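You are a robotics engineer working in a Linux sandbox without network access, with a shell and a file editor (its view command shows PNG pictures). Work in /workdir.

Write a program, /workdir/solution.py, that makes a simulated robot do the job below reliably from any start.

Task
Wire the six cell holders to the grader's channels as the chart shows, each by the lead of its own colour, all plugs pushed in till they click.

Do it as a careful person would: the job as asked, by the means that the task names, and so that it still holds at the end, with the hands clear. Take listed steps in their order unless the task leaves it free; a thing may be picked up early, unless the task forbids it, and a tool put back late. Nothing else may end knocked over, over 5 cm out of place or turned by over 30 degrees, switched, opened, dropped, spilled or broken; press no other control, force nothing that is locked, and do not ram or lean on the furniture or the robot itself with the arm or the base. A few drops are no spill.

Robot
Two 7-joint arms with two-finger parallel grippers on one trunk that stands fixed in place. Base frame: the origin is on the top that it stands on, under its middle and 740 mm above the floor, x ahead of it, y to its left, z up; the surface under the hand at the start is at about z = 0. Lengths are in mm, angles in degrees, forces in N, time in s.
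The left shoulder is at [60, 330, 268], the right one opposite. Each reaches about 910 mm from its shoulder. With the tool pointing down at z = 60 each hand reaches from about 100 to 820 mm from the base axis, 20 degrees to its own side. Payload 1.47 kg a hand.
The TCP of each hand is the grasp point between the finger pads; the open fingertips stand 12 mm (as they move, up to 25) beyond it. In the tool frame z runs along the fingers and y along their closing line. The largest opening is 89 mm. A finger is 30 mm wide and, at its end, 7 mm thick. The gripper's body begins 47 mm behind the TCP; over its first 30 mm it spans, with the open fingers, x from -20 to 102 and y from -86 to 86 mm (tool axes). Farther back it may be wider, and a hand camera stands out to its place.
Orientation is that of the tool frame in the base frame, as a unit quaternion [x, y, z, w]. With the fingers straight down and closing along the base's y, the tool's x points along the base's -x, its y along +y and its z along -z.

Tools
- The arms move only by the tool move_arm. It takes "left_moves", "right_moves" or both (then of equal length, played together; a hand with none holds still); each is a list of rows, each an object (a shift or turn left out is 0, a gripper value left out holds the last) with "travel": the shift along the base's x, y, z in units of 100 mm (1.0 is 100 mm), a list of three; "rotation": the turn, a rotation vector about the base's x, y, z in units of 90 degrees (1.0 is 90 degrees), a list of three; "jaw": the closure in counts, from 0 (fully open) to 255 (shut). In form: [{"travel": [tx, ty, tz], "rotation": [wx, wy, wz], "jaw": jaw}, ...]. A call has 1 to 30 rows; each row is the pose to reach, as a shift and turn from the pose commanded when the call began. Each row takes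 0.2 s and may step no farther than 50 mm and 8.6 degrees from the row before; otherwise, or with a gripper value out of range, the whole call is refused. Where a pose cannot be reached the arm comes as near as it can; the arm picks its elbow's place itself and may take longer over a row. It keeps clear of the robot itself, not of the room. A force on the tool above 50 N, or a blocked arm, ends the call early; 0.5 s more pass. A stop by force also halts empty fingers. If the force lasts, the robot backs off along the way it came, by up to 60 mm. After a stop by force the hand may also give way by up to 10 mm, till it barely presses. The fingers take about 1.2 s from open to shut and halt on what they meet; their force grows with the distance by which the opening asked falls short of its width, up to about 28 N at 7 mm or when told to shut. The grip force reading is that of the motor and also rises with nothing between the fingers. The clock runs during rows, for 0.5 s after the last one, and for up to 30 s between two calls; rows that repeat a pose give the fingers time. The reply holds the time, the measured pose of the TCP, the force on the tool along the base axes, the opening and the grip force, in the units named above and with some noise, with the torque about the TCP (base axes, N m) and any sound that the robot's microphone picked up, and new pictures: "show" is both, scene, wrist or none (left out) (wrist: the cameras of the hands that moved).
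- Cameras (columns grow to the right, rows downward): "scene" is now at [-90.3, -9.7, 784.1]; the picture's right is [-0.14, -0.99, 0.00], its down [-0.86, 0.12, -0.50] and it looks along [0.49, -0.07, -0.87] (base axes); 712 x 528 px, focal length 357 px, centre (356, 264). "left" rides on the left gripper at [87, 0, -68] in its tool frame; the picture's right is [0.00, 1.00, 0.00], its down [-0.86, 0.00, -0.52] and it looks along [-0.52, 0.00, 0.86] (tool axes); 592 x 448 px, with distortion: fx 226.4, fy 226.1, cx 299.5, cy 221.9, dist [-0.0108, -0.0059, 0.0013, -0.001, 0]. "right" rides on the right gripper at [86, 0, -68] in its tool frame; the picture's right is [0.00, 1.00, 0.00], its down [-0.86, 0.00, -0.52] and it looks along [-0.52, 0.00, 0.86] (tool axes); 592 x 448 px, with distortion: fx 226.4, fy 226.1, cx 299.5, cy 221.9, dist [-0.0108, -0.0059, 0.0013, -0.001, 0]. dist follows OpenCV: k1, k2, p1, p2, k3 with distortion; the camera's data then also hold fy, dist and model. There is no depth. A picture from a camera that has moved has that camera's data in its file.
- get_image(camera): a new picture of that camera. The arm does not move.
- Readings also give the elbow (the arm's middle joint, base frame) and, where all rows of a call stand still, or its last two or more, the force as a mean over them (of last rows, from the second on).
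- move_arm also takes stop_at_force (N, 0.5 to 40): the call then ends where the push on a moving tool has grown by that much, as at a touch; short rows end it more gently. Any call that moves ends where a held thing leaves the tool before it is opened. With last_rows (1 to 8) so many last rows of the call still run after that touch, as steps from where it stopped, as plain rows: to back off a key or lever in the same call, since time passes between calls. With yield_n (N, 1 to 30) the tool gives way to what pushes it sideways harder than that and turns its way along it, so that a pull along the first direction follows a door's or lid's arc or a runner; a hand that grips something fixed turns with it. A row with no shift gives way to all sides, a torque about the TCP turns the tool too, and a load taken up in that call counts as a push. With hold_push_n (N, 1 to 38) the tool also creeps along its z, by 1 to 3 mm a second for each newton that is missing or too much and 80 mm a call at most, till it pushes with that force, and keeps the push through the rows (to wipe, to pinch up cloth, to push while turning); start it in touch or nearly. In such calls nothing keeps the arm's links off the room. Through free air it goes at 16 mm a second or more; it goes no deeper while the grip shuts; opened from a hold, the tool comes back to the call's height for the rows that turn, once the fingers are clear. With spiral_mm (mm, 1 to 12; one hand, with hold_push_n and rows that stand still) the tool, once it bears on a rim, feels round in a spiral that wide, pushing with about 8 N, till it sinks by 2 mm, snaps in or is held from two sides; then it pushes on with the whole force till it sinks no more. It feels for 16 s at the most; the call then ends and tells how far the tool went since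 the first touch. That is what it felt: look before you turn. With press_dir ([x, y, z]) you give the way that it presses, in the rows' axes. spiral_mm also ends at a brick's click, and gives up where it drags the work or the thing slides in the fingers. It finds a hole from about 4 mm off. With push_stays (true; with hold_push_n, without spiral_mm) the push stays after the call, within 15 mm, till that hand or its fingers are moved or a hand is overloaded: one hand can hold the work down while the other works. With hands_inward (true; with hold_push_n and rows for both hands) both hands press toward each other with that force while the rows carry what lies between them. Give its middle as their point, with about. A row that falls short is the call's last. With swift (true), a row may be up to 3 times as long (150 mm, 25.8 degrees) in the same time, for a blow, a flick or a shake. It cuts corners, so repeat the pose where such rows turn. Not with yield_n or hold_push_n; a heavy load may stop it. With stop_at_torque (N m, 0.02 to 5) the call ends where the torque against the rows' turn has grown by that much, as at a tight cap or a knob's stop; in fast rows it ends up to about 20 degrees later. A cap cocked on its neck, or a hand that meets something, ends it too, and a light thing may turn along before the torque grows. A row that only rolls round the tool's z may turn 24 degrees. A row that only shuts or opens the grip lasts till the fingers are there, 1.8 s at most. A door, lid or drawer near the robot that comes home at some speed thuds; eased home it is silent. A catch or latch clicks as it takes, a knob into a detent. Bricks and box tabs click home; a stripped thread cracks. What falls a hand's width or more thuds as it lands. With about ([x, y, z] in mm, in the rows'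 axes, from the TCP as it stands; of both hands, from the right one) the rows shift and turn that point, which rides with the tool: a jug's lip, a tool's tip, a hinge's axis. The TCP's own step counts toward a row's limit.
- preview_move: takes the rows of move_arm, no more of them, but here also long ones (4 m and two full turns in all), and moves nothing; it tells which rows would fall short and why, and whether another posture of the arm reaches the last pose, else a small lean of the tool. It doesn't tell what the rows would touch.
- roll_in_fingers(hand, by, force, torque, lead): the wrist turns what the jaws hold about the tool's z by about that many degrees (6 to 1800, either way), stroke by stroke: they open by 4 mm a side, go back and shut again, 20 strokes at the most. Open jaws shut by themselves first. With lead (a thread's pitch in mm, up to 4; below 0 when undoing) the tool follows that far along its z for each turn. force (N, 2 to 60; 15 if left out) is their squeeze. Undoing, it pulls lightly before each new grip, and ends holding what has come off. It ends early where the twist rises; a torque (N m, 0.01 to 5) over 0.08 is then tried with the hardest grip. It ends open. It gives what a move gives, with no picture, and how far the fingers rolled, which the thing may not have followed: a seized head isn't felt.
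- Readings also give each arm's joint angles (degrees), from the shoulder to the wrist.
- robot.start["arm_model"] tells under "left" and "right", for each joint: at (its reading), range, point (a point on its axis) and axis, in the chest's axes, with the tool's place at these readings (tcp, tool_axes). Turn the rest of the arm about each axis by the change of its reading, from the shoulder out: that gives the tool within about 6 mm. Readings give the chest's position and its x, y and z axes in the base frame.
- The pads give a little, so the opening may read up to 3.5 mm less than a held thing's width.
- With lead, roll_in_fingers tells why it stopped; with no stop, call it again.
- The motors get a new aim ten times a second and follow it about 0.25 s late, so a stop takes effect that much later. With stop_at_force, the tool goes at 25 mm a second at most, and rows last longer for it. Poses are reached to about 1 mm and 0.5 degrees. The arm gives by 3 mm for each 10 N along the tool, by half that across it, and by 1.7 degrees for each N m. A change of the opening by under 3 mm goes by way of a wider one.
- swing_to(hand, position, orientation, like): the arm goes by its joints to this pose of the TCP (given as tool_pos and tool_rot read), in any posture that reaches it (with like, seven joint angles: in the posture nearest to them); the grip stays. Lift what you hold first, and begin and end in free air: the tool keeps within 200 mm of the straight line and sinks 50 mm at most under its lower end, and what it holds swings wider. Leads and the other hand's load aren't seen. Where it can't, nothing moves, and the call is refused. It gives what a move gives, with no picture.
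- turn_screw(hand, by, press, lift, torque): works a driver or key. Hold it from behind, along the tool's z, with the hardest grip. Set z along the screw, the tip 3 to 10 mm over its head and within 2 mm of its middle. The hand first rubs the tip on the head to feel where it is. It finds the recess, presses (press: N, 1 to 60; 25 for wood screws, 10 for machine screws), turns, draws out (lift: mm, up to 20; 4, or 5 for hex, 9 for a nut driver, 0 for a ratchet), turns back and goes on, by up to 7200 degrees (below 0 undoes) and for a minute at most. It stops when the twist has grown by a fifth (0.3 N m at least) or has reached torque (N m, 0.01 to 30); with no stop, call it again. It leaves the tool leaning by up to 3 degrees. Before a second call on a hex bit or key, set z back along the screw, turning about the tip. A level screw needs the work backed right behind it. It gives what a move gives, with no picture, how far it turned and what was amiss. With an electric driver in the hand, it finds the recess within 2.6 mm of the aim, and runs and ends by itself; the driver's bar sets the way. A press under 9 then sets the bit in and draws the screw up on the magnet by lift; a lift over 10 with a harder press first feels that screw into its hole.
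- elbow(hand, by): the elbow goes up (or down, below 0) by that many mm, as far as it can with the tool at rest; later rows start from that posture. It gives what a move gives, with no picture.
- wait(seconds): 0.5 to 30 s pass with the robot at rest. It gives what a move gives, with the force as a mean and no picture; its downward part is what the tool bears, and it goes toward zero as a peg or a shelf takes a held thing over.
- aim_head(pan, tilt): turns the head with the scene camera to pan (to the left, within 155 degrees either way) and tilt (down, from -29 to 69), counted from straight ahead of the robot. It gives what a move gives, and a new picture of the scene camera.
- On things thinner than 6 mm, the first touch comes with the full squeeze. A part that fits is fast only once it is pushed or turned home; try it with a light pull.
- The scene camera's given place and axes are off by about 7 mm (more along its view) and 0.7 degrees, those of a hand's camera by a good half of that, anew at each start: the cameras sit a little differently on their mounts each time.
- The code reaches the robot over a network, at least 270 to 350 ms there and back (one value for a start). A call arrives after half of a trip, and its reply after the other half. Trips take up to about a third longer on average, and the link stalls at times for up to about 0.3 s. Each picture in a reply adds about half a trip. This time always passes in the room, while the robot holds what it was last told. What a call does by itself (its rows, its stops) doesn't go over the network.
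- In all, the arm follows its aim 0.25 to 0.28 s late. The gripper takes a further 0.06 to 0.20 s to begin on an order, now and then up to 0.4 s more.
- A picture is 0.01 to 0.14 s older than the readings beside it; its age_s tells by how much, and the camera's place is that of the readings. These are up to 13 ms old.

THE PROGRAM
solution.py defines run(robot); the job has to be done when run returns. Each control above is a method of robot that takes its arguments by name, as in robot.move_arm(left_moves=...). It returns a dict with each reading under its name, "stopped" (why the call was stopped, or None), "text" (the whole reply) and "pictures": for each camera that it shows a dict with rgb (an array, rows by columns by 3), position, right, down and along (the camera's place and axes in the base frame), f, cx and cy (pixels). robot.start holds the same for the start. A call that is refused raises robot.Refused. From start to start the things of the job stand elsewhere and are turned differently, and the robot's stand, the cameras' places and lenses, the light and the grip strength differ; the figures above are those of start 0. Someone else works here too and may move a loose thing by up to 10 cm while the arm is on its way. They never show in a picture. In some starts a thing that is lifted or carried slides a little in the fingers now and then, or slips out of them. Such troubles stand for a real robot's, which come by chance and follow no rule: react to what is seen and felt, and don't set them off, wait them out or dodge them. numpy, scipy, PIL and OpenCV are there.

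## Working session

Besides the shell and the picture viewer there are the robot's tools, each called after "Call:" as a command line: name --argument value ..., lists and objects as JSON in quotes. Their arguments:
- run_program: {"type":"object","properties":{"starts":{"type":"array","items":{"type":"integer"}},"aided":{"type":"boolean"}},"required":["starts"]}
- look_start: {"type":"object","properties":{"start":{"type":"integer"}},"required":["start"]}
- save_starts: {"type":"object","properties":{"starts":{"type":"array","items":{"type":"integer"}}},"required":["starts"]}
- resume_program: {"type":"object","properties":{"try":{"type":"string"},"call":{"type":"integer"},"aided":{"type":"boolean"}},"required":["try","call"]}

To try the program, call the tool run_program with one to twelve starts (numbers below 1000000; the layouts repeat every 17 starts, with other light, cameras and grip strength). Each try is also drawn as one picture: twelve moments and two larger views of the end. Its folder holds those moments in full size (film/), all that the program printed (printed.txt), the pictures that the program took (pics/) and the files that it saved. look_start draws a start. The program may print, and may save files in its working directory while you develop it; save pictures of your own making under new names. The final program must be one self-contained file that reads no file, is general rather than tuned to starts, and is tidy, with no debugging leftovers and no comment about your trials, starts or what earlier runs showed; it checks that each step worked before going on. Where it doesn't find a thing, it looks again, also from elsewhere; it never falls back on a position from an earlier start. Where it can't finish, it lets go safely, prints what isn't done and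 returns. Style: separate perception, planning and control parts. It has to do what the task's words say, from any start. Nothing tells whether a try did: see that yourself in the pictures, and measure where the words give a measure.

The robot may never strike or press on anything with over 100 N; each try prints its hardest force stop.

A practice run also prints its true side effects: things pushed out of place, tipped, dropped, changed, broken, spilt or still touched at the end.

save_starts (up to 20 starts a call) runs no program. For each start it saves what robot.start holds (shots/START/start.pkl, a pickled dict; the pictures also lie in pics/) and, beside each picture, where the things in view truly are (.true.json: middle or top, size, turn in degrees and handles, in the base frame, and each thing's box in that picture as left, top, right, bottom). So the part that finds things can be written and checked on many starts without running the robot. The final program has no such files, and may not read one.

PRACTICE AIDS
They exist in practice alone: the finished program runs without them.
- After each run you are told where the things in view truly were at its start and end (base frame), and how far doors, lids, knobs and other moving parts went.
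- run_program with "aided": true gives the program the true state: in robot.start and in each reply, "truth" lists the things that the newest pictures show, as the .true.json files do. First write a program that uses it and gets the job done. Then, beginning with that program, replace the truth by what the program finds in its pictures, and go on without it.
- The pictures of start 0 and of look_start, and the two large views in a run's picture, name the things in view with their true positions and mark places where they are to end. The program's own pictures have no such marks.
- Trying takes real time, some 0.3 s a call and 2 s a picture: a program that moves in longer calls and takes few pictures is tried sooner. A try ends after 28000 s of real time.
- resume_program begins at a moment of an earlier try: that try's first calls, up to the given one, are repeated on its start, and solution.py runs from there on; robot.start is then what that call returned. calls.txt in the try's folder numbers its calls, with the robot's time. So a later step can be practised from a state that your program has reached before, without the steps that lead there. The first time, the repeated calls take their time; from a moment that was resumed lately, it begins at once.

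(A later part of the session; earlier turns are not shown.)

```bash
cd /workdir && cat src/f_job.py dev/wrap.py dev/build.sh tmp/lib.py tmp/show.py
```

```text
# ======================================================================================
# The job
# ======================================================================================

PLUG_WIDTHS = (11.0, 15.0)
HEAD_AIMS = ((-5, 55), (-18, 48), (8, 48), (-5, 66))
MOST_ROUNDS = 60


class GiveUp(Exception):
    pass


class Setback(Exception):
    """A step did not work; the job goes on from a new look at the bench."""


class Job:
    def __init__(self, robot):
        self.rig = Rig(robot)
        self.hands = {side: Hand(self.rig, side) for side in SIDES}
        self.hand = None
        self.rail = self.planner = self.overview = None
        self.wanted = {}
        self.seated = set()
        self.plugs = []
        self.setbacks = []
        self.hold = None

    # ---- getting to know the bench ----

    def survey(self):
        for hand in self.hands.values():
            hand.travel(parking_pose(hand.side), opening=FULL_OPENING)
        rail, chart = self.read_bench()
        self.wanted = {**rail.holder_colours, **dict(zip(CHANNELS, chart))}
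        self.rail = self.locate_sockets(rail)
        self.planner = Planner(self.rail, {side: self.rig.shoulder(side) for side in SIDES})

    def read_bench(self):
        for pan, tilt in HEAD_AIMS:
            view = View(self.rig.call("aim_head", pan=pan, tilt=tilt)["pictures"]["scene"])
            rail = find_rail(view)
            chart = rail and read_chart(view, rail)
            log("scene", rail and (rail.frame.origin, rail.frame.heading, list(rail.holder_colours.values())), chart)
            if chart:
                return rail, chart
        raise GiveUp("the holders or the chart could not be made out")

    def locate_sockets(self, rail):
        shots = []
        for side in SIDES:
            hand = self.use(side)
            for number in range(len(calibration_poses(rail, side))):
                picture = hand.picture_from(calibration_poses(rail, side)[number], height=0)
                shots.append((side, picture, hand.solids()))
                if len(shots) == 1:
                    rail = snap_rail(View(picture), rail) or rail
        rail, mounts, agreeing = calibrate(shots, rail)
        log("calibrated", rail.frame.origin, rail.frame.heading, mounts, agreeing, np.abs(rail.offsets).max())
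        if min(agreeing.values()) < 10:
            raise GiveUp("the sockets could not be made out")
        for side, mount in mounts.items():
            self.hands[side].mount = mount
        return rail

    def use(self, side):
        """The hand of this side, once the other one is out of its way."""
        if self.hand and self.hand.side != side:
            self.hand.travel(parking_pose(self.hand.side), height=160, stride=48)
        self.hand = self.hands[side]
        return self.hand

    def view(self, picture, *solids):
        return View(picture, self.hand.mount, self.hand.solids() + list(solids))

    def bench_view(self, picture):
        """A view with the rail and the seated plugs masked."""
        seated = [self.rail.seated_plug(index).to_base(PLUG_ROOM) for index in self.seated]
        return self.view(picture, *self.rail.solids(), *seated)

    def open_sockets(self, colour):
        return [index for index, wanted in self.wanted.items()
                if wanted == colour and index not in self.seated]

    def obstacles(self, plug):
        return Obstacles([self.rail.seated_plug(index) for index in self.seated],
                         [other.frame for other in self.plugs if other is not plug])

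    # ---- wiring ----

    def wire(self):
        for _ in range(MOST_ROUNDS):
            if len(self.seated) == len(self.wanted):
                self.inspect(self.wanted)
                if len(self.seated) == len(self.wanted):
                    return
            task = self.next_task()
            log("task", task.plug.colour, task.plug.frame.origin, task.plug.frame.heading, task.grasp.side,
                task.grasp.backward, task.grasp.roll, "socket", task.socket, task.direct, "cost", task.cost)
            try:
                self.carry_out(task)
            except Setback as reason:
                log("SETBACK", reason)
                self.setbacks.append(task.plug)
                self.let_go(task)
        raise GiveUp("too many attempts were needed")

    def next_task(self):
        middle = np.mean([plug.frame.origin[1] for plug in self.plugs] or [self.rail.frame.origin[1]])
        for side, y in ((self.hand.side, middle), ("left", 200), ("right", -300), ("left", 0)):
            picture = self.use(side).picture_from(overview_pose(self.rail, side, y),
                                                  opening=FULL_OPENING, stride=48)
            view, self.overview = self.view(picture), self.bench_view(picture)
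            self.inspect([index for index in self.seated if socket_shows(view, self.rail, index)
                          and socket_gap(view, self.rail, index, self.wanted[index]) is None])
            self.plugs = find_plugs(self.overview, self.rail)
            ranked = [(task.cost + penalty, task)
                      for plug in self.plugs for penalty in [self.penalty(plug)]
                      for task in self.planner.tasks(plug, self.open_sockets(plug.colour),
                                                     self.obstacles(plug))]
            log("plugs", [(p.colour, *p.frame.origin[:2].round().tolist(), round(p.frame.heading), int(self.penalty(p))) for p in self.plugs])
            if ranked:
                return min(ranked, key=lambda entry: entry[0])[1]
        raise GiveUp("no plug that can be taken is to be seen")

    def penalty(self, plug):
        beside, on_top = cables_near(self.overview, plug)
        failures = sum(other.colour == plug.colour
                       and np.linalg.norm(other.frame.origin - plug.frame.origin) < 20
                       for other in self.setbacks)
        return 15 * beside + 100 * on_top + 100 * failures

    def carry_out(self, task):
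        self.use(task.grasp.side)
        cable_near = self.pick(task)
        if not task.direct or self.hold.origin[2] > DEEPEST_SOUND_HOLD:
            self.put_down(task, self.planner.staging_frame(task.socket).origin)
            return
        for spiral in (4, 7):
            self.bring(task.socket, guarded=cable_near and spiral == 4)
            if self.insert(task.socket, spiral):
                self.seated.add(task.socket)
                return
        raise Setback("the plug did not click")

    def pick(self, task):
        """Take a last look at the plug and grip it; tells whether a cable lay near it."""
        hand, grasp = self.hand, task.grasp
        picture = hand.picture_from(moved(grasp.pose, HOVER * UP), opening=grasp.opening, stride=48)
        view = self.bench_view(picture)
        plug = find_plug_again(view, task.plug)
        if plug is None:
            raise Setback("the plug is no longer there")
        cable_near, on_top = cables_near(view, plug)
        log("close look", plug.frame.origin, plug.frame.heading, plug.body, plug.boot, cable_near, on_top)
        grasp = self.planner.grasp(hand.side, plug, grasp.backward, self.obstacles(task.plug), cable_near)
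        if grasp is None:
            raise Setback("the plug has no room")
        above = moved(grasp.pose, 16 * UP)
        hand.move(moved(grasp.pose, HOVER * UP), above, opening=grasp.opening, stride=20)
        if not hand.settle(above, 1.0):
            raise Setback("the plug is out of reach")
        hand.move(grasp.pose, stride=5, stop_at_force=5)
        hold = hand.pose.holding(grasp.pose.carrying(grasp.hold))
        if hold.origin[2] > grasp.hold.origin[2] + 3:
            raise Setback(f"something is under the fingers {hand.pose.origin - grasp.pose.origin}")
        hand.set_fingers(0)
        log("gripped", hand.opening, grasp.roll, hand.pose.origin - grasp.pose.origin, hold.origin)
        if not PLUG_WIDTHS[0] < hand.opening < PLUG_WIDTHS[1]:
            raise Setback("the fingers did not close on the plug alone")
        self.hold = Frame(hold.origin * [1, 0, 1], grasp.hold.axes)
        return cable_near

    def carry(self, pose, guarded=False, **options):
        guard = {"stop_at_force": 4} if guarded else {}
        reply = self.hand.travel(pose, height=CARRY_HEIGHT, stride=25, **guard, **options)
        if self.hand.opening < PLUG_WIDTHS[0]:
            self.hold = None
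            raise Setback("the plug slipped out")
        if reply["stopped"] or self.hand.miss(pose) > 8:
            raise Setback("the lead is caught")
        return reply

    def bring(self, socket, guarded):
        """Carry the plug before its socket and see how it sits in the fingers by then."""
        hand = self.hand
        level = Frame(self.hold.origin, level_hold_axes(self.hold))
        pose = at_height(pose_for(self.planner.staging_frame(socket), level), CARRY_HEIGHT)
        picture = self.carry(pose, guarded, show="wrist")["pictures"][hand.side]
        seen = find_held_plug(View(picture, hand.mount), hand.pose.carrying(level))
        log("held", hand.opening, seen, level.origin)
        if seen is None:
            raise Setback("the plug cannot be made out between the fingers")
        rise, tip = seen
        self.hold = level.carrying(Frame(rise * UP, turn("y", tip)))

    def insert(self, socket, spiral):
        """Push the plug home and let go of it; tells whether it clicked."""
        hand = self.hand
        inward = self.rail.frame.axes[:, 0]
        home = self.planner.insertion_pose(hand.side, socket, self.hold, self.obstacles(None))
        if home is None:
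            raise Setback("the plug sits badly in the fingers")
        before = moved(home, -15 * inward)
        self.carry(moved(before, 5 * UP))
        hand.settle(before, 0.7)
        heard = len(self.rig.sounds)
        reply = hand.push(inward, 20, spiral_mm=spiral)
        short = (home.origin - hand.pose.origin) @ inward
        log("pushed", hand.pose.origin - home.origin, self.rig.sounds[heard:], reply["stopped"] and reply["stopped"][30:70], hand.opening)
        if short < 6 and any("snap" in sound for sound in self.rig.sounds[heard:]):
            hand.set_fingers(26)
            self.hold = None
            return True
        hand.move(moved(hand.pose, -20 * inward), stride=5)
        return False

    def put_down(self, task, near):
        """Lay the held plug on a free spot, pointing at the rail."""
        hand = self.hand
        level = Frame(self.hold.origin, level_hold_axes(self.hold))
        frame = self.planner.resting_place(
            [hand.side] if task.direct else SIDES, level, near, self.obstacles(task.plug),
            lambda place: crowding(self.overview, place, task.plug.colour))
        pose = pose_for(frame, level)
        log("put down", frame.origin)
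        self.carry(moved(pose, 14 * UP))
        hand.move(moved(pose, -1.5 * UP), stride=5, stop_at_force=3)
        hand.set_fingers(26)
        self.hold = None

    def let_go(self, task):
        if self.hold is not None:
            try:
                self.put_down(task, self.hand.pose.origin)
            except Setback:
                self.hold = None
        if self.hand.opening < 24:
            self.hand.set_fingers(24)

    def inspect(self, sockets):
        """Look closely at these sockets; those without their plug count as open again."""
        for group in np.reshape(range(len(SOCKET_Y)), (-1, 3)):
            if set(group) & set(sockets):
                pose = inspection_pose(self.rail, group)
                hand = self.use("left" if pose.origin[1] > 0 else "right")
                view = self.view(hand.picture_from(pose, opening=FULL_OPENING))
                for index in set(group) & self.seated:
                    gap = socket_gap(view, self.rail, index, self.wanted[index])
                    log("inspect", int(index), gap, socket_shows(view, self.rail, index))
                    if gap is None or gap > 3.5:
                        self.seated.discard(index)

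    def finish(self):
        if self.hand:
            self.hand.travel(parking_pose(self.hand.side), height=160)


def run(robot):
    job = Job(robot)
    try:
        job.survey()
        job.wire()
    except (GiveUp, robot.Refused) as reason:
        print("Not finished:", reason)
    job.finish()
    log("END", sorted(job.seated), "setbacks", len(job.setbacks))


# ---------------- development wrapper ----------------
import pickle as _pickle, time as _time, traceback as _tb
np.set_printoptions(precision=1, suppress=True, linewidth=220)
_CALLS = []
MOST_ROUNDS = globals().get('DEV_ROUNDS', 20)
def log(*a):
    print('[%d]' % len(_CALLS), *[round(x, 2) if isinstance(x, (float, np.floating)) else x for x in a], flush=True)
def _strip(r):
    r = dict(r)
    r['pictures'] = {k: {a: b for a, b in v.items() if a != 'rgb'} for k, v in r.get('pictures', {}).items()}
    return r
class _Tap:
    def __init__(s, robot):
        s.r = robot; s.start = robot.start; s.Refused = robot.Refused
    def __getattr__(s, name):
        def f(**kw):
            r = getattr(s.r, name)(**kw)
            _CALLS.append((name, kw, _strip(r)))
            if r.get('heard') and 'hold_push_n' not in kw: log('HEARD', r['heard'])
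            if r.get('stopped') and 'hold_push_n' not in kw: log('STOPPED', r['stopped'])
            return r
        return f
_run = globals().get('dev_run', run)
def run(robot):
    t = _time.time()
    try:
        _run(_Tap(robot))
    except Exception:
        print(_tb.format_exc())
    finally:
        _pickle.dump((_strip(robot.start), _CALLS), open('log.pkl', 'wb'))
        print('real', round(_time.time() - t), 'cpu', round(_time.process_time()), 'calls', len(_CALLS), 'clock', _CALLS[-1][2].get('clock') if _CALLS else 0)
#!/bin/sh
# build.sh [extra.py]: development build of solution.py
cd /workdir
cat src/[a-z]_*.py $1 dev/wrap.py > solution.py && python -c "import ast;ast.parse(open('solution.py').read())" && wc -l solution.py
import json,glob,pickle,time,sys,os
exec(''.join(open(f).read() for f in sorted(glob.glob('/workdir/src/[a-z]_*.py'))))
np.set_printoptions(precision=1,suppress=True,linewidth=200)
def loadpic(f):
    d=json.load(open(f+'.json')); d['rgb']=cv2.imread(f+'.png')[...,::-1].copy(); return d
def draw(view,plugs,scale=2,flip=True):
    im=cv2.resize(view.rgb,None,fx=scale,fy=scale,interpolation=cv2.INTER_CUBIC)
    op=cv2.resize(view.open,None,fx=scale,fy=scale,interpolation=cv2.INTER_NEAREST)
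    im=(im*(0.6+0.4*op[...,None])).astype(np.uint8)
    for p in plugs:
        for part in (PLUG_BODY,PLUG_BOOT):
            px=(view.project(p.frame.to_base(part))+.5)*scale-.5
            cv2.polylines(im,[cv2.convexHull((px*16).astype(np.int32))],True,(0,255,255),1,cv2.LINE_AA,4)
    if flip: im=im[::-1,::-1].copy()
    for p in plugs:
        px=(view.project(p.frame.origin)+.5)*scale
        if flip: px=np.array(im.shape[1::-1])-px
        cv2.putText(im,'%.2f %.2f'%(p.body,p.boot),(int(px[0])+15,int(px[1])-12),0,0.45,(0,0,0),1,cv2.LINE_AA)
    return im
def tile(ims,cols,f):
    ims=list(ims)
    while len(ims)%cols: ims.append(np.zeros_like(ims[0]))
    cv2.imwrite(f,np.vstack([np.hstack(ims[i:i+cols]) for i in range(0,len(ims),cols)])[...,::-1])
class RunLog:
    def __init__(s,d):
        s.d=d if d.startswith('runs') else glob.glob('/workdir/runs/%s*'%d)[0]
        s.start,s.calls=pickle.load(open(s.d+'/log.pkl','rb'))
        s.text=open(s.d+'/printed.txt').read()
        s.files=sorted(glob.glob(s.d+'/pics/*.png'))
        s.pics={}
        for f in s.files:
            j=json.load(open(f[:-4]+'.json'))
            s.pics[(os.path.basename(f)[:-4].split('_')[1],tuple(np.round(j['position'],1)),round(j.get('age_s',0),3))]=f[:-4]
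    def reply(s,n): return s.calls[n-1][2]
    def pic(s,n):
        r=s.reply(n); side,p=next(iter(r['pictures'].items()))
        return side,loadpic(s.pics[(side,tuple(np.round(np.array(p['position']).tolist(),1)),round(p.get('age_s',0),3))])
    def pose(s,n,side):
        r=s.reply(n); return Frame(np.array(r[side+'_tool_pos'],float),Rotation.from_quat(r[side+'_tool_rot']).as_matrix())
    def lines(s,pat):
        import re
        return [(int(m.group(1)),m.group(2)) for m in re.finditer(r'^\[(\d+)\] (.*)$',s.text,re.M) if re.match(pat,m.group(2))]
    def calib(s):
        f=s.d+'/calib.pkl'
        if not os.path.exists(f):
            n=s.lines('calibrated')[0][0]; shots=[]
            for i in range(1,n+1):
                if s.reply(i)['pictures']:
                    side,p=s.pic(i)
                    if side=='scene': rail=find_rail(View(p)); continue
                    shots.append((side,p,[s.pose(i,side).to_base(q) for q in hand_parts(s.reply(i)[side+'_width'])]))
            rail=snap_rail(View(shots[0][1]),rail); rail,m,a=calibrate(shots,rail)
            pickle.dump((rail.frame.origin,rail.frame.heading,rail.holder_colours,rail.offsets,m),open(f,'wb'))
        o,h,c,off,s.mounts=pickle.load(open(f,'rb')); s.rail=Rail(level_frame(o,h),c,off)
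    def view(s,n,solids=True):
        side,p=s.pic(n); pose=s.pose(n,side)
        return side,View(p,s.mounts[side],(s.rail.solids()+[pose.to_base(q) for q in hand_parts(s.reply(n)[side+'_width'])]) if solids else ())
def log(*a):
    if os.environ.get('V'): print(*a)
# show.py RUN out cols scale call...   (call numbers, or a log pattern with :from:to)
exec(open('/workdir/tmp/lib.py').read())
L=RunLog(sys.argv[1]); out,cols,sc=sys.argv[2],int(sys.argv[3]),float(sys.argv[4]); ns=[]
crop=os.environ.get('CROP')
for a in sys.argv[5:]:
    if a.isdigit(): ns.append(int(a))
    else:
        p,i,j=(a.split(':')+['0','999'])[:3]; ns+=[n for n,_ in L.lines(p)][int(i):int(j)]
ims=[]
for n in ns:
    side,p=L.pic(n); im=p['rgb'] if side=='scene' else p['rgb'][::-1,::-1]
    im=cv2.resize(im,(592,448))
    if crop: x0,y0,x1,y1=map(int,crop.split(',')); im=im[y0:y1,x0:x1]
    im=cv2.resize(im,None,fx=sc,fy=sc,interpolation=cv2.INTER_CUBIC if sc>1 else cv2.INTER_AREA)
    cv2.putText(im,'%d %s'%(n,side),(4,16),0,0.55,(0,255,255),2); ims.append(im)
tile(ims,cols,out)
```

Call:
run_program --starts '[0,1,2,3]' --aided true

```text
start 0: the program ran to its end; ended at 544 s after 210 calls; force stops 0; side effects: none; picture: runs/011_start0/film.png
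truly, at the start (base frame, mm): red lead middle [374.0, 93.0, 3.0]; red plug middle [319.0, -47.0, 7.0], turned 90.0 degrees; red plug middle [358.0, -56.0, 7.0], turned 74.0 degrees; white lead middle [295.0, -369.0, 3.0]; white plug middle [303.0, -219.0, 7.0], turned 101.0 degrees; white plug middle [342.0, -226.0, 7.0], turned 47.0 degrees; blue lead middle [249.0, 168.0, 3.0]; blue plug middle [171.0, 39.0, 7.0], turned 90.0 degrees; blue plug middle [208.0, 24.0, 7.0], turned 94.0 degrees; yellow lead middle [387.0, -288.0, 3.0]; yellow plug middle [376.0, -139.0, 7.0], turned 86.0 degrees; yellow plug middle [416.0, -141.0, 7.0], turned 41.0 degrees; green lead middle [235.0, 170.0, 4.0]; green plug middle [273.0, 28.0, 7.0], turned -65.0 degrees; green plug middle [311.0, 40.0, 7.0], turned 54.0 degrees; purple lead middle [261.0, -199.0, 3.0]
truly, at the end (base frame, mm): red lead middle [367.0, 167.0, 17.0]; red plug middle [431.0, 9.0, 36.0], turned 24.0 degrees; red plug middle [431.0, 263.0, 36.0], turned -7.0 degrees; white lead middle [344.0, 45.0, 29.0]; white plug middle [430.0, 53.0, 36.0], turned 172.0 degrees; white plug middle [430.0, 193.0, 36.0], turned -88.0 degrees; blue lead middle [281.0, 81.0, 3.0]; blue plug middle [170.0, 39.0, 7.0], turned 173.0 degrees; blue plug middle [230.0, -103.0, 7.0], turned -69.0 degrees; yellow lead middle [347.0, -112.0, 29.0]; yellow plug middle [431.0, -234.0, 36.0], turned -49.0 degrees; yellow plug middle [430.0, -34.0, 36.0], turned 101.0 degrees; green lead middle [317.0, -149.0, 21.0]; green plug middle [430.0, -304.0, 37.0], turned -29.0 degrees; green plug middle [430.0, -119.0, 36.0], turned 7.0 degrees; purple lead middle [282.0, -166.0, 8.0]
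s far along as the tool got
[152] SETBACK the lead is caught
[152] put down [285.4 -85.1   7.3]
[153] HEARD pop
[154] STOPPED stopped in row 3 (right hand): the force on the tool changed by as much as was asked; the commanded pose now lies on the row's line, as far along as the tool got
[160] inspect 0 -1.0 True
[160] inspect 1 None True
[162] inspect 9 0.5 True
[162] plugs [('green', 268.0, 18.0, -27, 0), ('blue', 209.0, 24.0, -111, 15), ('blue', 172.0, 39.0, -114, 0), ('purple', 293.0, -82.0, 42, 15), ('white', 394.0, 119.0, 42, 0), ('white', 109.0, -319.0, 0, 15)]
[162] task white [394.4 118.6   7.3] 42.0 left False 0 socket 1 True cost 90.95
[164] close look [394.5 119.6   7.3] 42.0 0.76 0.61 False False
[169] gripped 12.9 0 [0.1 0.1 0.2] [-6.7  0.1 19.4]
[170] edges [ 15.  31. 107. 144.  29.]
[170] held 13.4 (np.float64(-1.5), np.float64(1.0)) [-6.7  0.  19.4]
[174] pushed [ 1.  -0.  -0.6] ['snap']  it sank and bears again, or is held fro 12.8
[177] plugs [('green', 268.0, 18.0, -30, 0), ('blue', 209.0, 24.0, -111, 15), ('blue', 173.0, 39.0, -114, 0), ('purple', 324.0, -49.0, 51, 15)]
[177] task purple [324.1 -48.7   7.3] 51.0 right True 0 socket 11 True cost 65.77
[179] close look [325.2 -49.2   7.3] -150.0 0.37 0.61 True False
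[179] SETBACK the plug has no room
[181] plugs [('green', 267.0, 19.0, -27, 0), ('blue', 209.0, 24.0, -111, 15), ('blue', 172.0, 39.0, -114, 0), ('white', 110.0, -318.0, -6, 15), ('purple', 324.0, -49.0, 51, 115)]
[181] task green [267.4  18.6   7.3] -27.0 right False 0 socket 10 True cost 172.37
[182] close look [268.3  18.3   7.3] -27.0 0.95 0.49 False False
[186] gripped 13.1 0 [ 0.3 -0.4  0.1] [-6.2  0.2 19.4]
[187] edges [13. 64. 38. 51. 99.]
[187] held 12.9 (np.float64(-0.5), np.float64(4.0)) [-6.2  0.  19.4]
[191] pushed [ 0.9  0.1 -1.1] ['snap'] : it sank and bears again, or is held fr 12.9
[196] inspect 9 None True
[196] inspect 10 0.0 True
[196] plugs []
[198] plugs [('blue', 171.0, 39.0, -111, 0), ('blue', 231.0, -101.0, -135, 115), ('purple', 325.0, -48.0, 51, 215)]
[198] task blue [171.3  39.3   7.3] -111.0 right False 0 socket 2 True cost 274.1
[201] SETBACK the plug is no longer there
[203] plugs []
[205] plugs [('blue', 171.0, 39.0, -111, 100), ('blue', 231.0, -102.0, -135, 115)]
[205] task blue [ 230.9 -101.8    7.3] -135.0 right False 0 socket 2 True cost 214.5
Not finished: row 1 steps farther than a row can; nothing moved
[209] END [0, 1, 3, 4, 5, 7, 8, 10] setbacks 4
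real 1238 cpu 42 calls 209 clock 543.6

start 1: the program ran to its end; ended at 677 s after 245 calls; force stops 0; side effects: none; picture: runs/011_start1/film.png
truly, at the start (base frame, mm): red lead middle [355.0, 51.0, 3.0]; red plug middle [332.0, -97.0, 7.0], turned 103.0 degrees; red plug middle [372.0, -97.0, 7.0], turned -133.0 degrees; white lead middle [281.0, -336.0, 3.0]; white plug middle [287.0, -185.0, 7.0], turned 0.0 degrees; white plug middle [324.0, -195.0, 7.0], turned -21.0 degrees; blue lead middle [260.0, 49.0, 3.0]; blue plug middle [180.0, -77.0, 7.0], turned -179.0 degrees; blue plug middle [215.0, -96.0, 7.0], turned 51.0 degrees; yellow lead middle [349.0, -365.0, 3.0]; yellow plug middle [364.0, -216.0, 7.0], turned 76.0 degrees; yellow plug middle [402.0, -225.0, 7.0], turned 31.0 degrees; green lead middle [269.0, 141.0, 4.0]; green plug middle [300.0, 4.0, 7.0], turned -71.0 degrees; green plug middle [345.0, 5.0, 7.0], turned -58.0 degrees; purple lead middle [240.0, -419.0, 3.0]
truly, at the end (base frame, mm): red lead middle [364.0, 114.0, 14.0]; red plug middle [430.0, -41.0, 35.0], turned 159.0 degrees; red plug middle [431.0, 213.0, 37.0], turned 14.0 degrees; white lead middle [303.0, 41.0, 23.0]; white plug middle [427.0, 143.0, 36.0], turned -88.0 degrees; white plug middle [430.0, 3.0, 36.0], turned 98.0 degrees; blue lead middle [299.0, -27.0, 18.0]; blue plug middle [430.0, -127.0, 37.0], turned 17.0 degrees; blue plug middle [430.0, 75.0, 37.0], turned 30.0 degrees; yellow lead middle [339.0, -196.0, 19.0]; yellow plug middle [431.0, -84.0, 36.0], turned -62.0 degrees; yellow plug middle [430.0, -285.0, 36.0], turned 89.0 degrees; green lead middle [320.0, -290.0, 20.0]; green plug middle [430.0, -170.0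, 36.0], turned 59.0 degrees; green plug middle [431.0, -354.0, 36.0], turned 42.0 degrees; purple lead middle [349.0, -305.0, 23.0]
 0 [-0.2  1.3 -0. ] [-7.7  0.7 22.2]
[189] edges [ 0. 69. 43. 53. 86.]
[189] held 13.3 (np.float64(-1.25), np.float64(0.0)) [-7.7  0.  22.2]
[192] pushed [0.4 0.1 0.3] ['snap'] : it sank and bears again, or is held fr 13.3
[196] inspect 9 -0.5 True
[196] inspect 10 0.0 True
[196] inspect 11 -1.0 True
[196] plugs [('blue', 181.0, -77.0, -111, 0), ('purple', 221.0, -229.0, 84, 115)]
[196] task blue [180.6 -76.5   6.9] -111.0 right False 0 socket 6 True cost 204.2
[197] close look [180.3 -75.7   6.9] -111.0 0.99 0.61 False False
[200] gripped 13.0 0 [0.2 0.3 0.6] [-6.7  1.1 20.1]
[201] edges [72. 67. 55. 83. 81.]
[201] held 12.9 (np.float64(-0.5), np.float64(0.0)) [-6.7  0.  20.1]
[204] pushed [-0.1 -0.1  0.3] ['snap'] : it sank and bears again, or is held fr 12.9
[208] inspect 3 1.0 True
[208] inspect 4 2.0 True
[208] inspect 5 1.0 True
[208] plugs [('purple', 221.0, -229.0, 84, 115)]
[208] task purple [ 220.9 -228.8    6.9] 84.0 right True 7 socket 8 True cost 172.48
[209] close look [ 220.8 -228.6    6.9] 84.0 0.97 0.26 True True
[213] gripped 13.4 7 [-0.6 -0.3 -0.5] [ 6.4  0.3 23.9]
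[214] edges [13. 27. 57. 56.]
[214] held 13.4 (np.float64(-0.5), np.float64(33.0)) [ 6.4  0.  23.9]
[214] SETBACK the plug sits badly in the fingers
[214] put down [ 324.7 -204.7    6.9]
[216] STOPPED stopped in row 4 (right hand): the force on the tool changed by as much as was asked; the commanded pose now lies on the row's line, as far along as the tool got
[221] inspect 3 1.0 True
[221] inspect 4 2.5 True
[221] inspect 5 1.0 True
[221] plugs [('purple', 324.0, -199.0, 18, 115)]
[221] task purple [ 324.1 -199.2    6.9] 18.0 right False 0 socket 8 True cost 60.6
[222] close look [ 325.5 -198.5    6.9] 18.0 0.92 0.2 True True
[225] gripped 12.7 0 [ 0.1 -1.1  1. ] [-6.5  1.2 23.3]
[226] edges [ 50.  37.  43.  57. 106.]
[226] held 13.1 (np.float64(-0.5), np.float64(1.0)) [-6.5  0.  23.3]
[230] pushed [ 0.9 -0.2  0.5] ['snap'] : it sank and bears again, or is held fr 12.8
[233] inspect 0 -0.5 True
[233] inspect 1 4.0 True
[233] inspect 2 -0.5 True
[235] inspect 3 1.0 True
[235] inspect 4 2.5 True
[235] inspect 5 1.0 True
[236] inspect 8 0.0 True
[236] inspect 6 0.0 True
[236] inspect 7 1.0 True
[237] inspect 9 -0.5 True
[237] inspect 10 0.0 True
[237] inspect 11 -0.5 True
[238] plugs []
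[240] plugs []
[242] plugs []
[244] plugs []
Not finished: no plug that can be taken is to be seen
[245] END [0, 2, 3, 4, 5, 6, 7, 8, 9, 10, 11] setbacks 3
real 1799 cpu 45 calls 245 clock 676.5

start 2: the program ran to its end; ended at 656 s after 242 calls; force stops 0; side effects: none; picture: runs/011_start2/film.png
truly, at the start (base frame, mm): red lead middle [396.0, 172.0, 3.0]; red plug middle [373.0, 31.0, 7.0], turned -72.0 degrees; red plug middle [411.0, 21.0, 7.0], turned 96.0 degrees; white lead middle [382.0, -203.0, 3.0]; white plug middle [301.0, -83.0, 7.0], turned 123.0 degrees; white plug middle [333.0, -60.0, 7.0], turned 127.0 degrees; blue lead middle [310.0, 130.0, 3.0]; blue plug middle [213.0, 15.0, 7.0], turned 63.0 degrees; blue plug middle [247.0, -6.0, 7.0], turned -7.0 degrees; yellow lead middle [409.0, -296.0, 4.0]; yellow plug middle [363.0, -161.0, 7.0], turned 111.0 degrees; yellow plug middle [400.0, -145.0, 7.0], turned 128.0 degrees; green lead middle [289.0, 231.0, 3.0]; green plug middle [279.0, 83.0, 7.0], turned -78.0 degrees; green plug middle [324.0, 85.0, 7.0], turned -57.0 degrees; purple lead middle [301.0, -290.0, 3.0]
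truly, at the end (base frame, mm): red lead middle [380.0, 186.0, 14.0]; red plug middle [430.0, 11.0, 36.0], turned 109.0 degrees; red plug middle [431.0, 263.0, 36.0], turned 84.0 degrees; white lead middle [342.0, 36.0, 22.0]; white plug middle [431.0, 194.0, 36.0], turned -80.0 degrees; white plug middle [430.0, 52.0, 36.0], turned 46.0 degrees; blue lead middle [350.0, -24.0, 26.0]; blue plug middle [430.0, -76.0, 37.0], turned 31.0 degrees; blue plug middle [430.0, 125.0, 36.0], turned 107.0 degrees; yellow lead middle [363.0, -191.0, 27.0]; yellow plug middle [429.0, -35.0, 36.0], turned 93.0 degrees; yellow plug middle [428.0, -235.0, 35.0], turned 50.0 degrees; green lead middle [333.0, -161.0, 15.0]; green plug middle [430.0, -303.0, 36.0], turned -119.0 degrees; green plug middle [430.0, -119.0, 37.0], turned -7.0 degrees; purple lead middle [312.0, -275.0, 15.0]
15), ('white', 110.0, -351.0, 60, 15)]
[179] task purple [ 215.1 -167.7    7. ] 117.0 left False 0 socket 8 True cost 172.56
[181] close look [ 215.6 -169.2    7. ] 117.0 0.97 0.59 False False
[185] gripped 13.0 0 [1.6 0.3 0. ] [-7.2  1.2 19.4]
[186] edges [45. 61. 36. 41. 26.]
[186] held 13.1 (np.float64(-1.5), np.float64(0.0)) [-7.2  0.  19.4]
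[190] pushed [ 1.2 -1.1  0.3] ['snap']  it sank and bears again, or is held fro 13.1
[193] plugs [('blue', 210.0, 37.0, -156, 115), ('green', 280.0, 84.0, -84, 15), ('green', 324.0, 85.0, -75, 115)]
[193] task green [279.7  84.1   7. ] -84.0 right False 0 socket 10 True cost 195.15
[195] close look [279.7  84.7   7. ] -84.0 0.96 0.56 True False
[200] gripped 13.1 0 [ 0.  -0.6 -0. ] [-5.5  1.2 22.5]
[201] edges [22. 39. 35. 47. 69.]
[201] held 13.1 (np.float64(2.0), np.float64(-5.0)) [-5.5  0.  22.5]
[204] pushed [-0.5 -0.7  4.7] ['snap'] : it sank and bears again, or is held fr 12.6
[209] inspect 0 0.5 True
[209] inspect 1 1.0 True
[209] inspect 2 1.0 True
[210] inspect 3 1.0 True
[210] inspect 4 1.0 True
[210] inspect 5 2.0 True
[210] plugs [('blue', 241.0, 7.0, -123, 0), ('green', 364.0, 122.0, 6, 115)]
[210] task blue [241.4   7.5   7. ] -123.0 right False 0 socket 6 True cost 169.31
[212] close look [241.3   7.7   7. ] -123.0 0.99 0.52 False False
[216] gripped 13.0 0 [-0.2  1.6  0.9] [-7.5  1.1 20.1]
[217] edges [70. 69. 47. 49. 67.]
[217] held 13.0 (np.float64(-1.5), np.float64(0.0)) [-7.5  0.  20.1]
[220] pushed [ 0.5 -0.3  0.1] ['snap'] : it sank and bears again, or is held fr 13.0
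[225] inspect 0 0.0 True
[225] inspect 1 1.0 True
[225] inspect 2 0.0 True
[225] plugs [('green', 305.0, 75.0, 93, 0), ('white', 107.0, 356.0, -48, 15)]
[225] task green [304.9  74.8   7. ] 93.0 left False 0 socket 7 True cost 79.91
[226] close look [306.2  74.3   7. ] 93.0 0.97 0.55 False False
[230] gripped 12.7 0 [ 0.4  1.7 -0.7] [-5.   0.5 18.8]
[231] edges [53. 53. 35. 51. 47.]
[231] held 13.4 (np.float64(-1.25), np.float64(0.0)) [-5.   0.  18.8]
[234] pushed [ 0.9 -1.  -0.2] ['snap']  it sank and bears again, or is held fro 13.4
[237] inspect 0 0.5 True
[237] inspect 1 1.0 True
[237] inspect 2 1.0 True
[238] inspect 3 1.0 True
[238] inspect 4 0.5 True
[238] inspect 5 2.5 True
[240] inspect 8 1.5 True
[240] inspect 6 1.0 True
[240] inspect 7 0.5 True
[241] inspect 9 3.0 True
[241] inspect 10 1.0 True
[241] inspect 11 -0.5 True
[242] END [0, 1, 2, 3, 4, 5, 6, 7, 8, 9, 10, 11] setbacks 2
real 1662 cpu 43 calls 242 clock 656.2

start 3: the program ran to its end; ended at 621 s after 238 calls; force stops 0; side effects: none; picture: runs/011_start3/film.png
truly, at the start (base frame, mm): red lead middle [404.0, 106.0, 3.0]; red plug middle [370.0, -25.0, 7.0], turned 40.0 degrees; red plug middle [404.0, -46.0, 7.0], turned 77.0 degrees; white lead middle [307.0, -230.0, 3.0]; white plug middle [282.0, -83.0, 7.0], turned 114.0 degrees; white plug middle [322.0, -81.0, 7.0], turned 60.0 degrees; blue lead middle [110.0, 77.0, 3.0]; blue plug middle [180.0, -55.0, 7.0], turned 127.0 degrees; blue plug middle [213.0, -32.0, 7.0], turned 94.0 degrees; yellow lead middle [393.0, -288.0, 3.0]; yellow plug middle [362.0, -141.0, 7.0], turned 94.0 degrees; yellow plug middle [402.0, -138.0, 7.0], turned 49.0 degrees; green lead middle [258.0, 158.0, 3.0]; green plug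 middle [271.0, 9.0, 7.0], turned 116.0 degrees; green plug middle [310.0, 18.0, 7.0], turned 73.0 degrees; purple lead middle [200.0, -283.0, 3.0]
truly, at the end (base frame, mm): red lead middle [364.0, 165.0, 25.0]; red plug middle [431.0, 263.0, 36.0], turned 9.0 degrees; red plug middle [431.0, 9.0, 36.0], turned -90.0 degrees; white lead middle [297.0, 85.0, 14.0]; white plug middle [431.0, 194.0, 36.0], turned 122.0 degrees; white plug middle [431.0, 52.0, 36.0], turned 126.0 degrees; blue lead middle [306.0, 25.0, 18.0]; blue plug middle [430.0, 125.0, 37.0], turned 11.0 degrees; blue plug middle [431.0, -77.0, 36.0], turned -99.0 degrees; yellow lead middle [363.0, -57.0, 23.0]; yellow plug middle [430.0, -34.0, 36.0], turned 102.0 degrees; yellow plug middle [430.0, -235.0, 36.0], turned 138.0 degrees; green lead middle [290.0, -203.0, 16.0]; green plug middle [431.0, -304.0, 36.0], turned -14.0 degrees; green plug middle [430.0, -119.0, 36.0], turned 13.0 degrees; purple lead middle [293.0, -272.0, 15.0]
 plugs [('blue', 180.0, -56.0, -54, 0), ('blue', 231.0, 26.0, -3, 15), ('green', 267.0, 4.0, -51, 15), ('white', 109.0, -357.0, 60, 15)]
[184] task green [266.9   3.9   5.8] -51.0 right False 0 socket 10 True cost 164.02
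[186] close look [269.2   4.3   5.8] -78.0 0.55 0.62 True False
[190] STOPPED stopped in row 3 (right hand): the force on the tool changed by as much as was asked; the commanded pose now lies on the row's line, as far along as the tool got
[190] SETBACK something is under the fingers [-0.4 -0.4 12.3]
[193] plugs [('green', 267.0, 3.0, -51, 115), ('blue', 180.0, -56.0, -54, 0), ('blue', 231.0, 27.0, 0, 15)]
[193] task blue [230.6  27.1   5.8] 0.0 left False 0 socket 6 True cost 213.95
[195] close look [233.8  24.5   5.8] -3.0 1.0 0.58 True False
[198] STOPPED stopped in row 4 (left hand): the force on the tool changed by as much as was asked; the commanded pose now lies on the row's line, as far along as the tool got
[199] gripped 12.8 0 [-0.9  0.9  0.6] [-7.4 -0.5 23. ]
[200] edges [60. 61. 38. 59. 51.]
[200] held 12.8 (np.float64(0.75), np.float64(-10.0)) [-7.4 -0.  23. ]
[204] pushed [ 2.5  0.5 -1. ] ['snap']  it sank and bears again, or is held fro 12.8
[207] plugs [('green', 267.0, -0.0, -48, 115), ('blue', 177.0, -58.0, -39, 0)]
[207] task blue [177.5 -58.3   5.8] -39.0 right False 0 socket 2 True cost 207.08
[209] close look [178.7 -59.    5.8] -42.0 0.97 0.66 False False
[212] gripped 13.1 0 [-0.9 -0.6  0.8] [-6.7  1.3 20.1]
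[213] edges [ 0. 60. 54. 70. 84.]
[213] held 12.6 (np.float64(-2.75), np.float64(2.0)) [-6.7  0.  20.1]
[217] pushed [0.3 0.7 0.2] ['snap'] : it sank and bears again, or is held fr 12.6
[220] plugs [('green', 267.0, -2.0, -48, 115)]
[220] task green [267.4  -1.5   5.8] -48.0 right False 0 socket 10 True cost 117.19
[221] close look [268.2  -0.4   5.8] -48.0 0.96 0.62 True False
[225] gripped 12.9 0 [-0.3 -0.1 -0.8] [-6.6 -0.2 22.5]
[226] edges [18. 58. 38. 44. 80.]
[226] held 13.1 (np.float64(-0.5), np.float64(0.0)) [-6.6 -0.  22.5]
[230] pushed [ 1.4  0.5 -0.8] ['snap'] : it sank and bears again, or is held fr 12.7
[233] inspect 0 0.0 True
[233] inspect 1 0.5 True
[233] inspect 2 0.0 True
[234] inspect 3 1.0 True
[234] inspect 4 2.0 True
[234] inspect 5 2.0 True
[236] inspect 8 0.0 True
[236] inspect 6 0.5 True
[236] inspect 7 0.5 True
[237] inspect 9 0.5 True
[237] inspect 10 -0.5 True
[237] inspect 11 -0.5 True
[238] END [0, 1, 2, 3, 4, 5, 6, 7, 8, 9, 10, 11] setbacks 4
real 1477 cpu 45 calls 238 clock 621.2
```

```bash
cd /workdir && cat runs/011_start0/printed.txt | cut -c1-260
```

```text
[3] scene (array([443., -44.,  36.]), 0.0, ['red', 'white', 'blue', 'yellow', 'green', 'purple']) ['white', 'red', 'yellow', 'blue', 'green', 'purple']
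[16] calibrated [445.4 -55.1  36.8] 0.01 {'left': array([-2.2, -0.4,  3.9, -0.5, -0.1,  0.1]), 'right': array([ -0.8,  -2.5, -10.1,  -0.1,  -0.1,   0.4])} {'left': 39, 'right': 44} 0.27
[18] plugs [('purple', 263.0, -50.0, 126, 0), ('green', 311.0, 39.0, -75, 0), ('green', 273.0, 28.0, -66, 0), ('purple', 231.0, -74.0, 126, 0), ('red', 319.0, -47.0, -105, 0), ('blue', 209.0, 24.0, -111, 0), ('blue', 172.0, 39.0, -114, 0), ('red', 358.0, -56.0
[18] task red [357.8 -56.    7.3] -105.0 left True 0 socket 0 True cost 92.14
[20] close look [357.9 -56.4   7.3] -105.0 0.96 0.78 False False
[23] gripped 12.9 0 [-1.1 -1.4 -1.2] [ 5.3 -0.7 18.1]
[24] edges [39. 39. 73. 93.]
[24] held 13.1 (np.float64(0.75), np.float64(0.0)) [ 5.3 -0.  18.1]
[28] pushed [ 1.3 -0.1  1.2] ['snap']  it sank and bears again, or is held fro 12.8
[32] plugs [('purple', 263.0, -50.0, 126, 0), ('green', 273.0, 28.0, -66, 0), ('green', 312.0, 39.0, -75, 15), ('purple', 231.0, -74.0, 126, 0), ('red', 322.0, -41.0, -96, 0), ('blue', 209.0, 24.0, -114, 0), ('blue', 173.0, 39.0, -114, 0), ('white', 303.0, -21
[32] task red [322.2 -40.7   7.3] -96.0 right False 0 socket 4 True cost 73.78
[34] close look [322.2 -39.1   7.3] -99.0 0.97 0.47 False False
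[38] gripped 13.1 0 [ 0.  -0.2 -0.9] [-5.7  0.2 18.2]
[39] edges [70. 78. 44. 82. 55.]
[39] held 13.1 (np.float64(0.75), np.float64(2.0)) [-5.7  0.  18.2]
[42] pushed [-1.7  0.2  1.1] ['snap'] : it sank and bears again, or is held fr 13.1
[45] plugs [('purple', 263.0, -51.0, 126, 0), ('green', 273.0, 28.0, -66, 0), ('purple', 230.0, -74.0, 126, 0), ('green', 311.0, 39.0, -75, 0), ('blue', 172.0, 39.0, -114, 0), ('blue', 209.0, 24.0, -111, 0), ('white', 302.0, -220.0, 81, 15), ('yellow', 416.0, 
[45] task yellow [ 416.3 -142.5    7.3] 84.0 right True -22 socket 9 True cost 146.8
[46] close look [ 416.5 -140.9    7.3] 87.0 0.97 0.61 False False
[50] gripped 14.3 -22 [ 0.2 -1.1  0.4] [ 7.4 -0.6 22.5]
[51] edges [12. 39. 72. 38.]
[51] held 13.9 (np.float64(-3.0), np.float64(0.0)) [ 7.4 -0.  22.5]
[51] SETBACK the plug sits badly in the fingers
[51] put down [ 335.4 -165.1    7.3]
[53] STOPPED stopped in row 4 (right hand): the force on the tool changed by as much as was asked; the commanded pose now lies on the row's line, as far along as the tool got
[57] plugs [('green', 311.0, 39.0, -75, 0), ('purple', 230.0, -74.0, 126, 0), ('green', 273.0, 28.0, -66, 0), ('purple', 263.0, -50.0, 123, 0), ('blue', 209.0, 24.0, -114, 0), ('blue', 172.0, 39.0, -114, 0), ('yellow', 336.0, -165.0, 24, 0), ('white', 303.0, -
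[57] task yellow [ 336.5 -165.     7.3] 24.0 left False 0 socket 5 True cost 138.93
[59] close look [ 337.4 -165.     7.3] 24.0 0.99 0.51 False False
[62] gripped 12.8 0 [0.3 0.8 0.1] [-5.5 -0.5 19.6]
[63] edges [ 68.  77.  92. 144.  65.]
[63] held 12.8 (np.float64(-0.25), np.float64(1.0)) [-5.5 -0.  19.6]
[66] pushed [-0.4 -0.7  0.6] ['snap']  it sank and bears again, or is held fro 12.8
[69] plugs [('purple', 263.0, -50.0, 126, 0), ('green', 274.0, 28.0, -63, 0), ('blue', 173.0, 39.0, -114, 0), ('green', 312.0, 39.0, -75, 0), ('blue', 209.0, 24.0, -111, 0), ('purple', 231.0, -74.0, 126, 0), ('white', 341.0, -226.0, 75, 115), ('yellow', 377.0,
[69] task yellow [ 376.8 -140.4    7.3] 84.0 right True 0 socket 9 True cost 113.16
[71] close look [ 376.8 -139.5    7.3] 87.0 0.96 0.69 False False
[75] gripped 13.4 0 [ 0.2 -0.5  0.5] [ 7.1 -0.3 19.7]
[76] edges [39. 47. 97. 67.]
[76] held 13.4 (np.float64(0.0), np.float64(-1.0)) [ 7.1 -0.  19.7]
[80] pushed [1.  0.2 0.8] ['snap'] : it sank and bears again, or is held fr 13.0
[86] inspect 4 0.0 True
[86] inspect 5 0.0 True
[86] plugs [('purple', 263.0, -50.0, 126, 0), ('green', 311.0, 39.0, -75, 0), ('purple', 231.0, -74.0, 126, 0), ('blue', 172.0, 39.0, -114, 0), ('green', 273.0, 28.0, -66, 0), ('blue', 209.0, 24.0, -111, 0), ('white', 302.0, -219.0, 81, 15), ('white', 342.0, -
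[86] task green [311.   39.4   7.3] -75.0 right False 0 socket 7 True cost 134.37
[88] close look [311.5  40.7   7.3] -75.0 0.99 0.57 False False
[93] gripped 13.0 0 [0.5 0.3 0.6] [-6.5 -0.1 20. ]
[94] edges [66. 61. 31. 46. 67.]
[94] held 13.2 (np.float64(0.25), np.float64(2.0)) [-6.5 -0.  20. ]
[98] pushed [-0.8  0.2  0.8] ['snap'] : it sank and bears again, or is held fr 13.0
[101] plugs [('blue', 209.0, 25.0, -111, 15), ('green', 268.0, 18.0, -30, 0), ('blue', 173.0, 39.0, -114, 0), ('purple', 264.0, -50.0, 123, 0), ('purple', 231.0, -74.0, 126, 0), ('white', 303.0, -219.0, 81, 15), ('white', 107.0, -348.0, -45, 15)]
[101] task white [ 302.7 -219.     7.3] 81.0 left False 0 socket 3 True cost 144.42
[103] close look [ 302.  -219.2    7.3] 81.0 0.98 0.65 True False
[108] gripped 13.2 0 [ 1.2 -0.3  0.4] [-7.   1.1 22.7]
[109] edges [ 18.  25.  98. 128.  17.]
[109] held 13.2 (np.float64(-1.5), np.float64(2.0)) [-7.   0.  22.7]
[113] pushed [ 0.5 -0.  -0.7] ['snap']  it sank and bears again, or is held fro 12.9
[116] plugs [('green', 268.0, 18.0, -30, 15), ('blue', 209.0, 24.0, -111, 15), ('purple', 263.0, -50.0, 126, 0), ('blue', 173.0, 39.0, -114, 0), ('purple', 231.0, -74.0, 129, 0), ('white', 346.0, -212.0, -3, 115)]
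[116] task purple [263.1 -50.3   7.3] 126.0 left False 0 socket 8 True cost 237.5
[117] close look [262.6 -50.2   7.3] 126.0 0.98 0.67 False False
[122] gripped 12.7 0 [1.  0.7 0.2] [-6.3  1.1 19.4]
[123] edges [91. 94. 51. 63. 60.]
[123] held 13.0 (np.float64(0.0), np.float64(1.0)) [-6.3  0.  19.4]
[127] pushed [-1.  -0.5  0.7] ['snap']  it sank and bears again, or is held fro 12.7
[130] plugs [('green', 268.0, 18.0, -30, 15), ('blue', 209.0, 24.0, -111, 15), ('purple', 231.0, -74.0, 129, 0), ('blue', 172.0, 39.0, -114, 0), ('white', 349.0, -212.0, -15, 0)]
[130] task white [ 348.7 -212.1    7.3] -15.0 left False 0 socket 1 True cost 239.7
[131] close look [ 349.1 -212.1    7.3] -15.0 0.97 0.65 False False
[136] gripped 13.2 0 [0.5 0.6 0.2] [-6.1 -0.2 18.8]
[137] edges [ 42.  69. 103. 159.  62.]
[137] held 12.8 (np.float64(-2.5), np.float64(1.0)) [-6.1 -0.  18.8]
[141] pushed [ 1.3 -0.  -0.9] ['snap']  it sank and bears again, or is held fro 12.8
[144] plugs [('green', 268.0, 18.0, -30, 0), ('blue', 209.0, 24.0, -114, 15), ('blue', 173.0, 39.0, -114, 0), ('purple', 311.0, -31.0, 108, 15)]
[144] task purple [311.1 -31.4   7.3] 108.0 right True 0 socket 11 True cost 78.75
[146] close look [311.6 -31.2   7.3] 108.0 0.97 0.54 True False
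[151] gripped 13.3 0 [0.8 1.4 1.2] [ 5.4 -1.3 23.4]
[152] STOPPED stopped in row 5 (right hand): the force on the tool changed by as much as was asked; the commanded pose now lies on the row's line, as far along as the tool got
[152] SETBACK the lead is caught
[152] put down [285.4 -85.1   7.3]
[153] HEARD pop
[154] STOPPED stopped in row 3 (right hand): the force on the tool changed by as much as was asked; the commanded pose now lies on the row's line, as far along as the tool got
[160] inspect 0 -1.0 True
[160] inspect 1 None True
[162] inspect 9 0.5 True
[162] plugs [('green', 268.0, 18.0, -27, 0), ('blue', 209.0, 24.0, -111, 15), ('blue', 172.0, 39.0, -114, 0), ('purple', 293.0, -82.0, 42, 15), ('white', 394.0, 119.0, 42, 0), ('white', 109.0, -319.0, 0, 15)]
[162] task white [394.4 118.6   7.3] 42.0 left False 0 socket 1 True cost 90.95
[164] close look [394.5 119.6   7.3] 42.0 0.76 0.61 False False
[169] gripped 12.9 0 [0.1 0.1 0.2] [-6.7  0.1 19.4]
[170] edges [ 15.  31. 107. 144.  29.]
[170] held 13.4 (np.float64(-1.5), np.float64(1.0)) [-6.7  0.  19.4]
[174] pushed [ 1.  -0.  -0.6] ['snap']  it sank and bears again, or is held fro 12.8
[177] plugs [('green', 268.0, 18.0, -30, 0), ('blue', 209.0, 24.0, -111, 15), ('blue', 173.0, 39.0, -114, 0), ('purple', 324.0, -49.0, 51, 15)]
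[177] task purple [324.1 -48.7   7.3] 51.0 right True 0 socket 11 True cost 65.77
[179] close look [325.2 -49.2   7.3] -150.0 0.37 0.61 True False
[179] SETBACK the plug has no room
[181] plugs [('green', 267.0, 19.0, -27, 0), ('blue', 209.0, 24.0, -111, 15), ('blue', 172.0, 39.0, -114, 0), ('white', 110.0, -318.0, -6, 15), ('purple', 324.0, -49.0, 51, 115)]
[181] task green [267.4  18.6   7.3] -27.0 right False 0 socket 10 True cost 172.37
[182] close look [268.3  18.3   7.3] -27.0 0.95 0.49 False False
[186] gripped 13.1 0 [ 0.3 -0.4  0.1] [-6.2  0.2 19.4]
[187] edges [13. 64. 38. 51. 99.]
[187] held 12.9 (np.float64(-0.5), np.float64(4.0)) [-6.2  0.  19.4]
[191] pushed [ 0.9  0.1 -1.1] ['snap'] : it sank and bears again, or is held fr 12.9
[196] inspect 9 None True
[196] inspect 10 0.0 True
[196] plugs []
[198] plugs [('blue', 171.0, 39.0, -111, 0), ('blue', 231.0, -101.0, -135, 115), ('purple', 325.0, -48.0, 51, 215)]
[198] task blue [171.3  39.3   7.3] -111.0 right False 0 socket 2 True cost 274.1
[201] SETBACK the plug is no longer there
[203] plugs []
[205] plugs [('blue', 171.0, 39.0, -111, 100), ('blue', 231.0, -102.0, -135, 115)]
[205] task blue [ 230.9 -101.8    7.3] -135.0 right False 0 socket 2 True cost 214.5
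Not finished: row 1 steps farther than a row can; nothing moved
[209] END [0, 1, 3, 4, 5, 7, 8, 10] setbacks 4
real 1238 cpu 42 calls 209 clock 543.6
```

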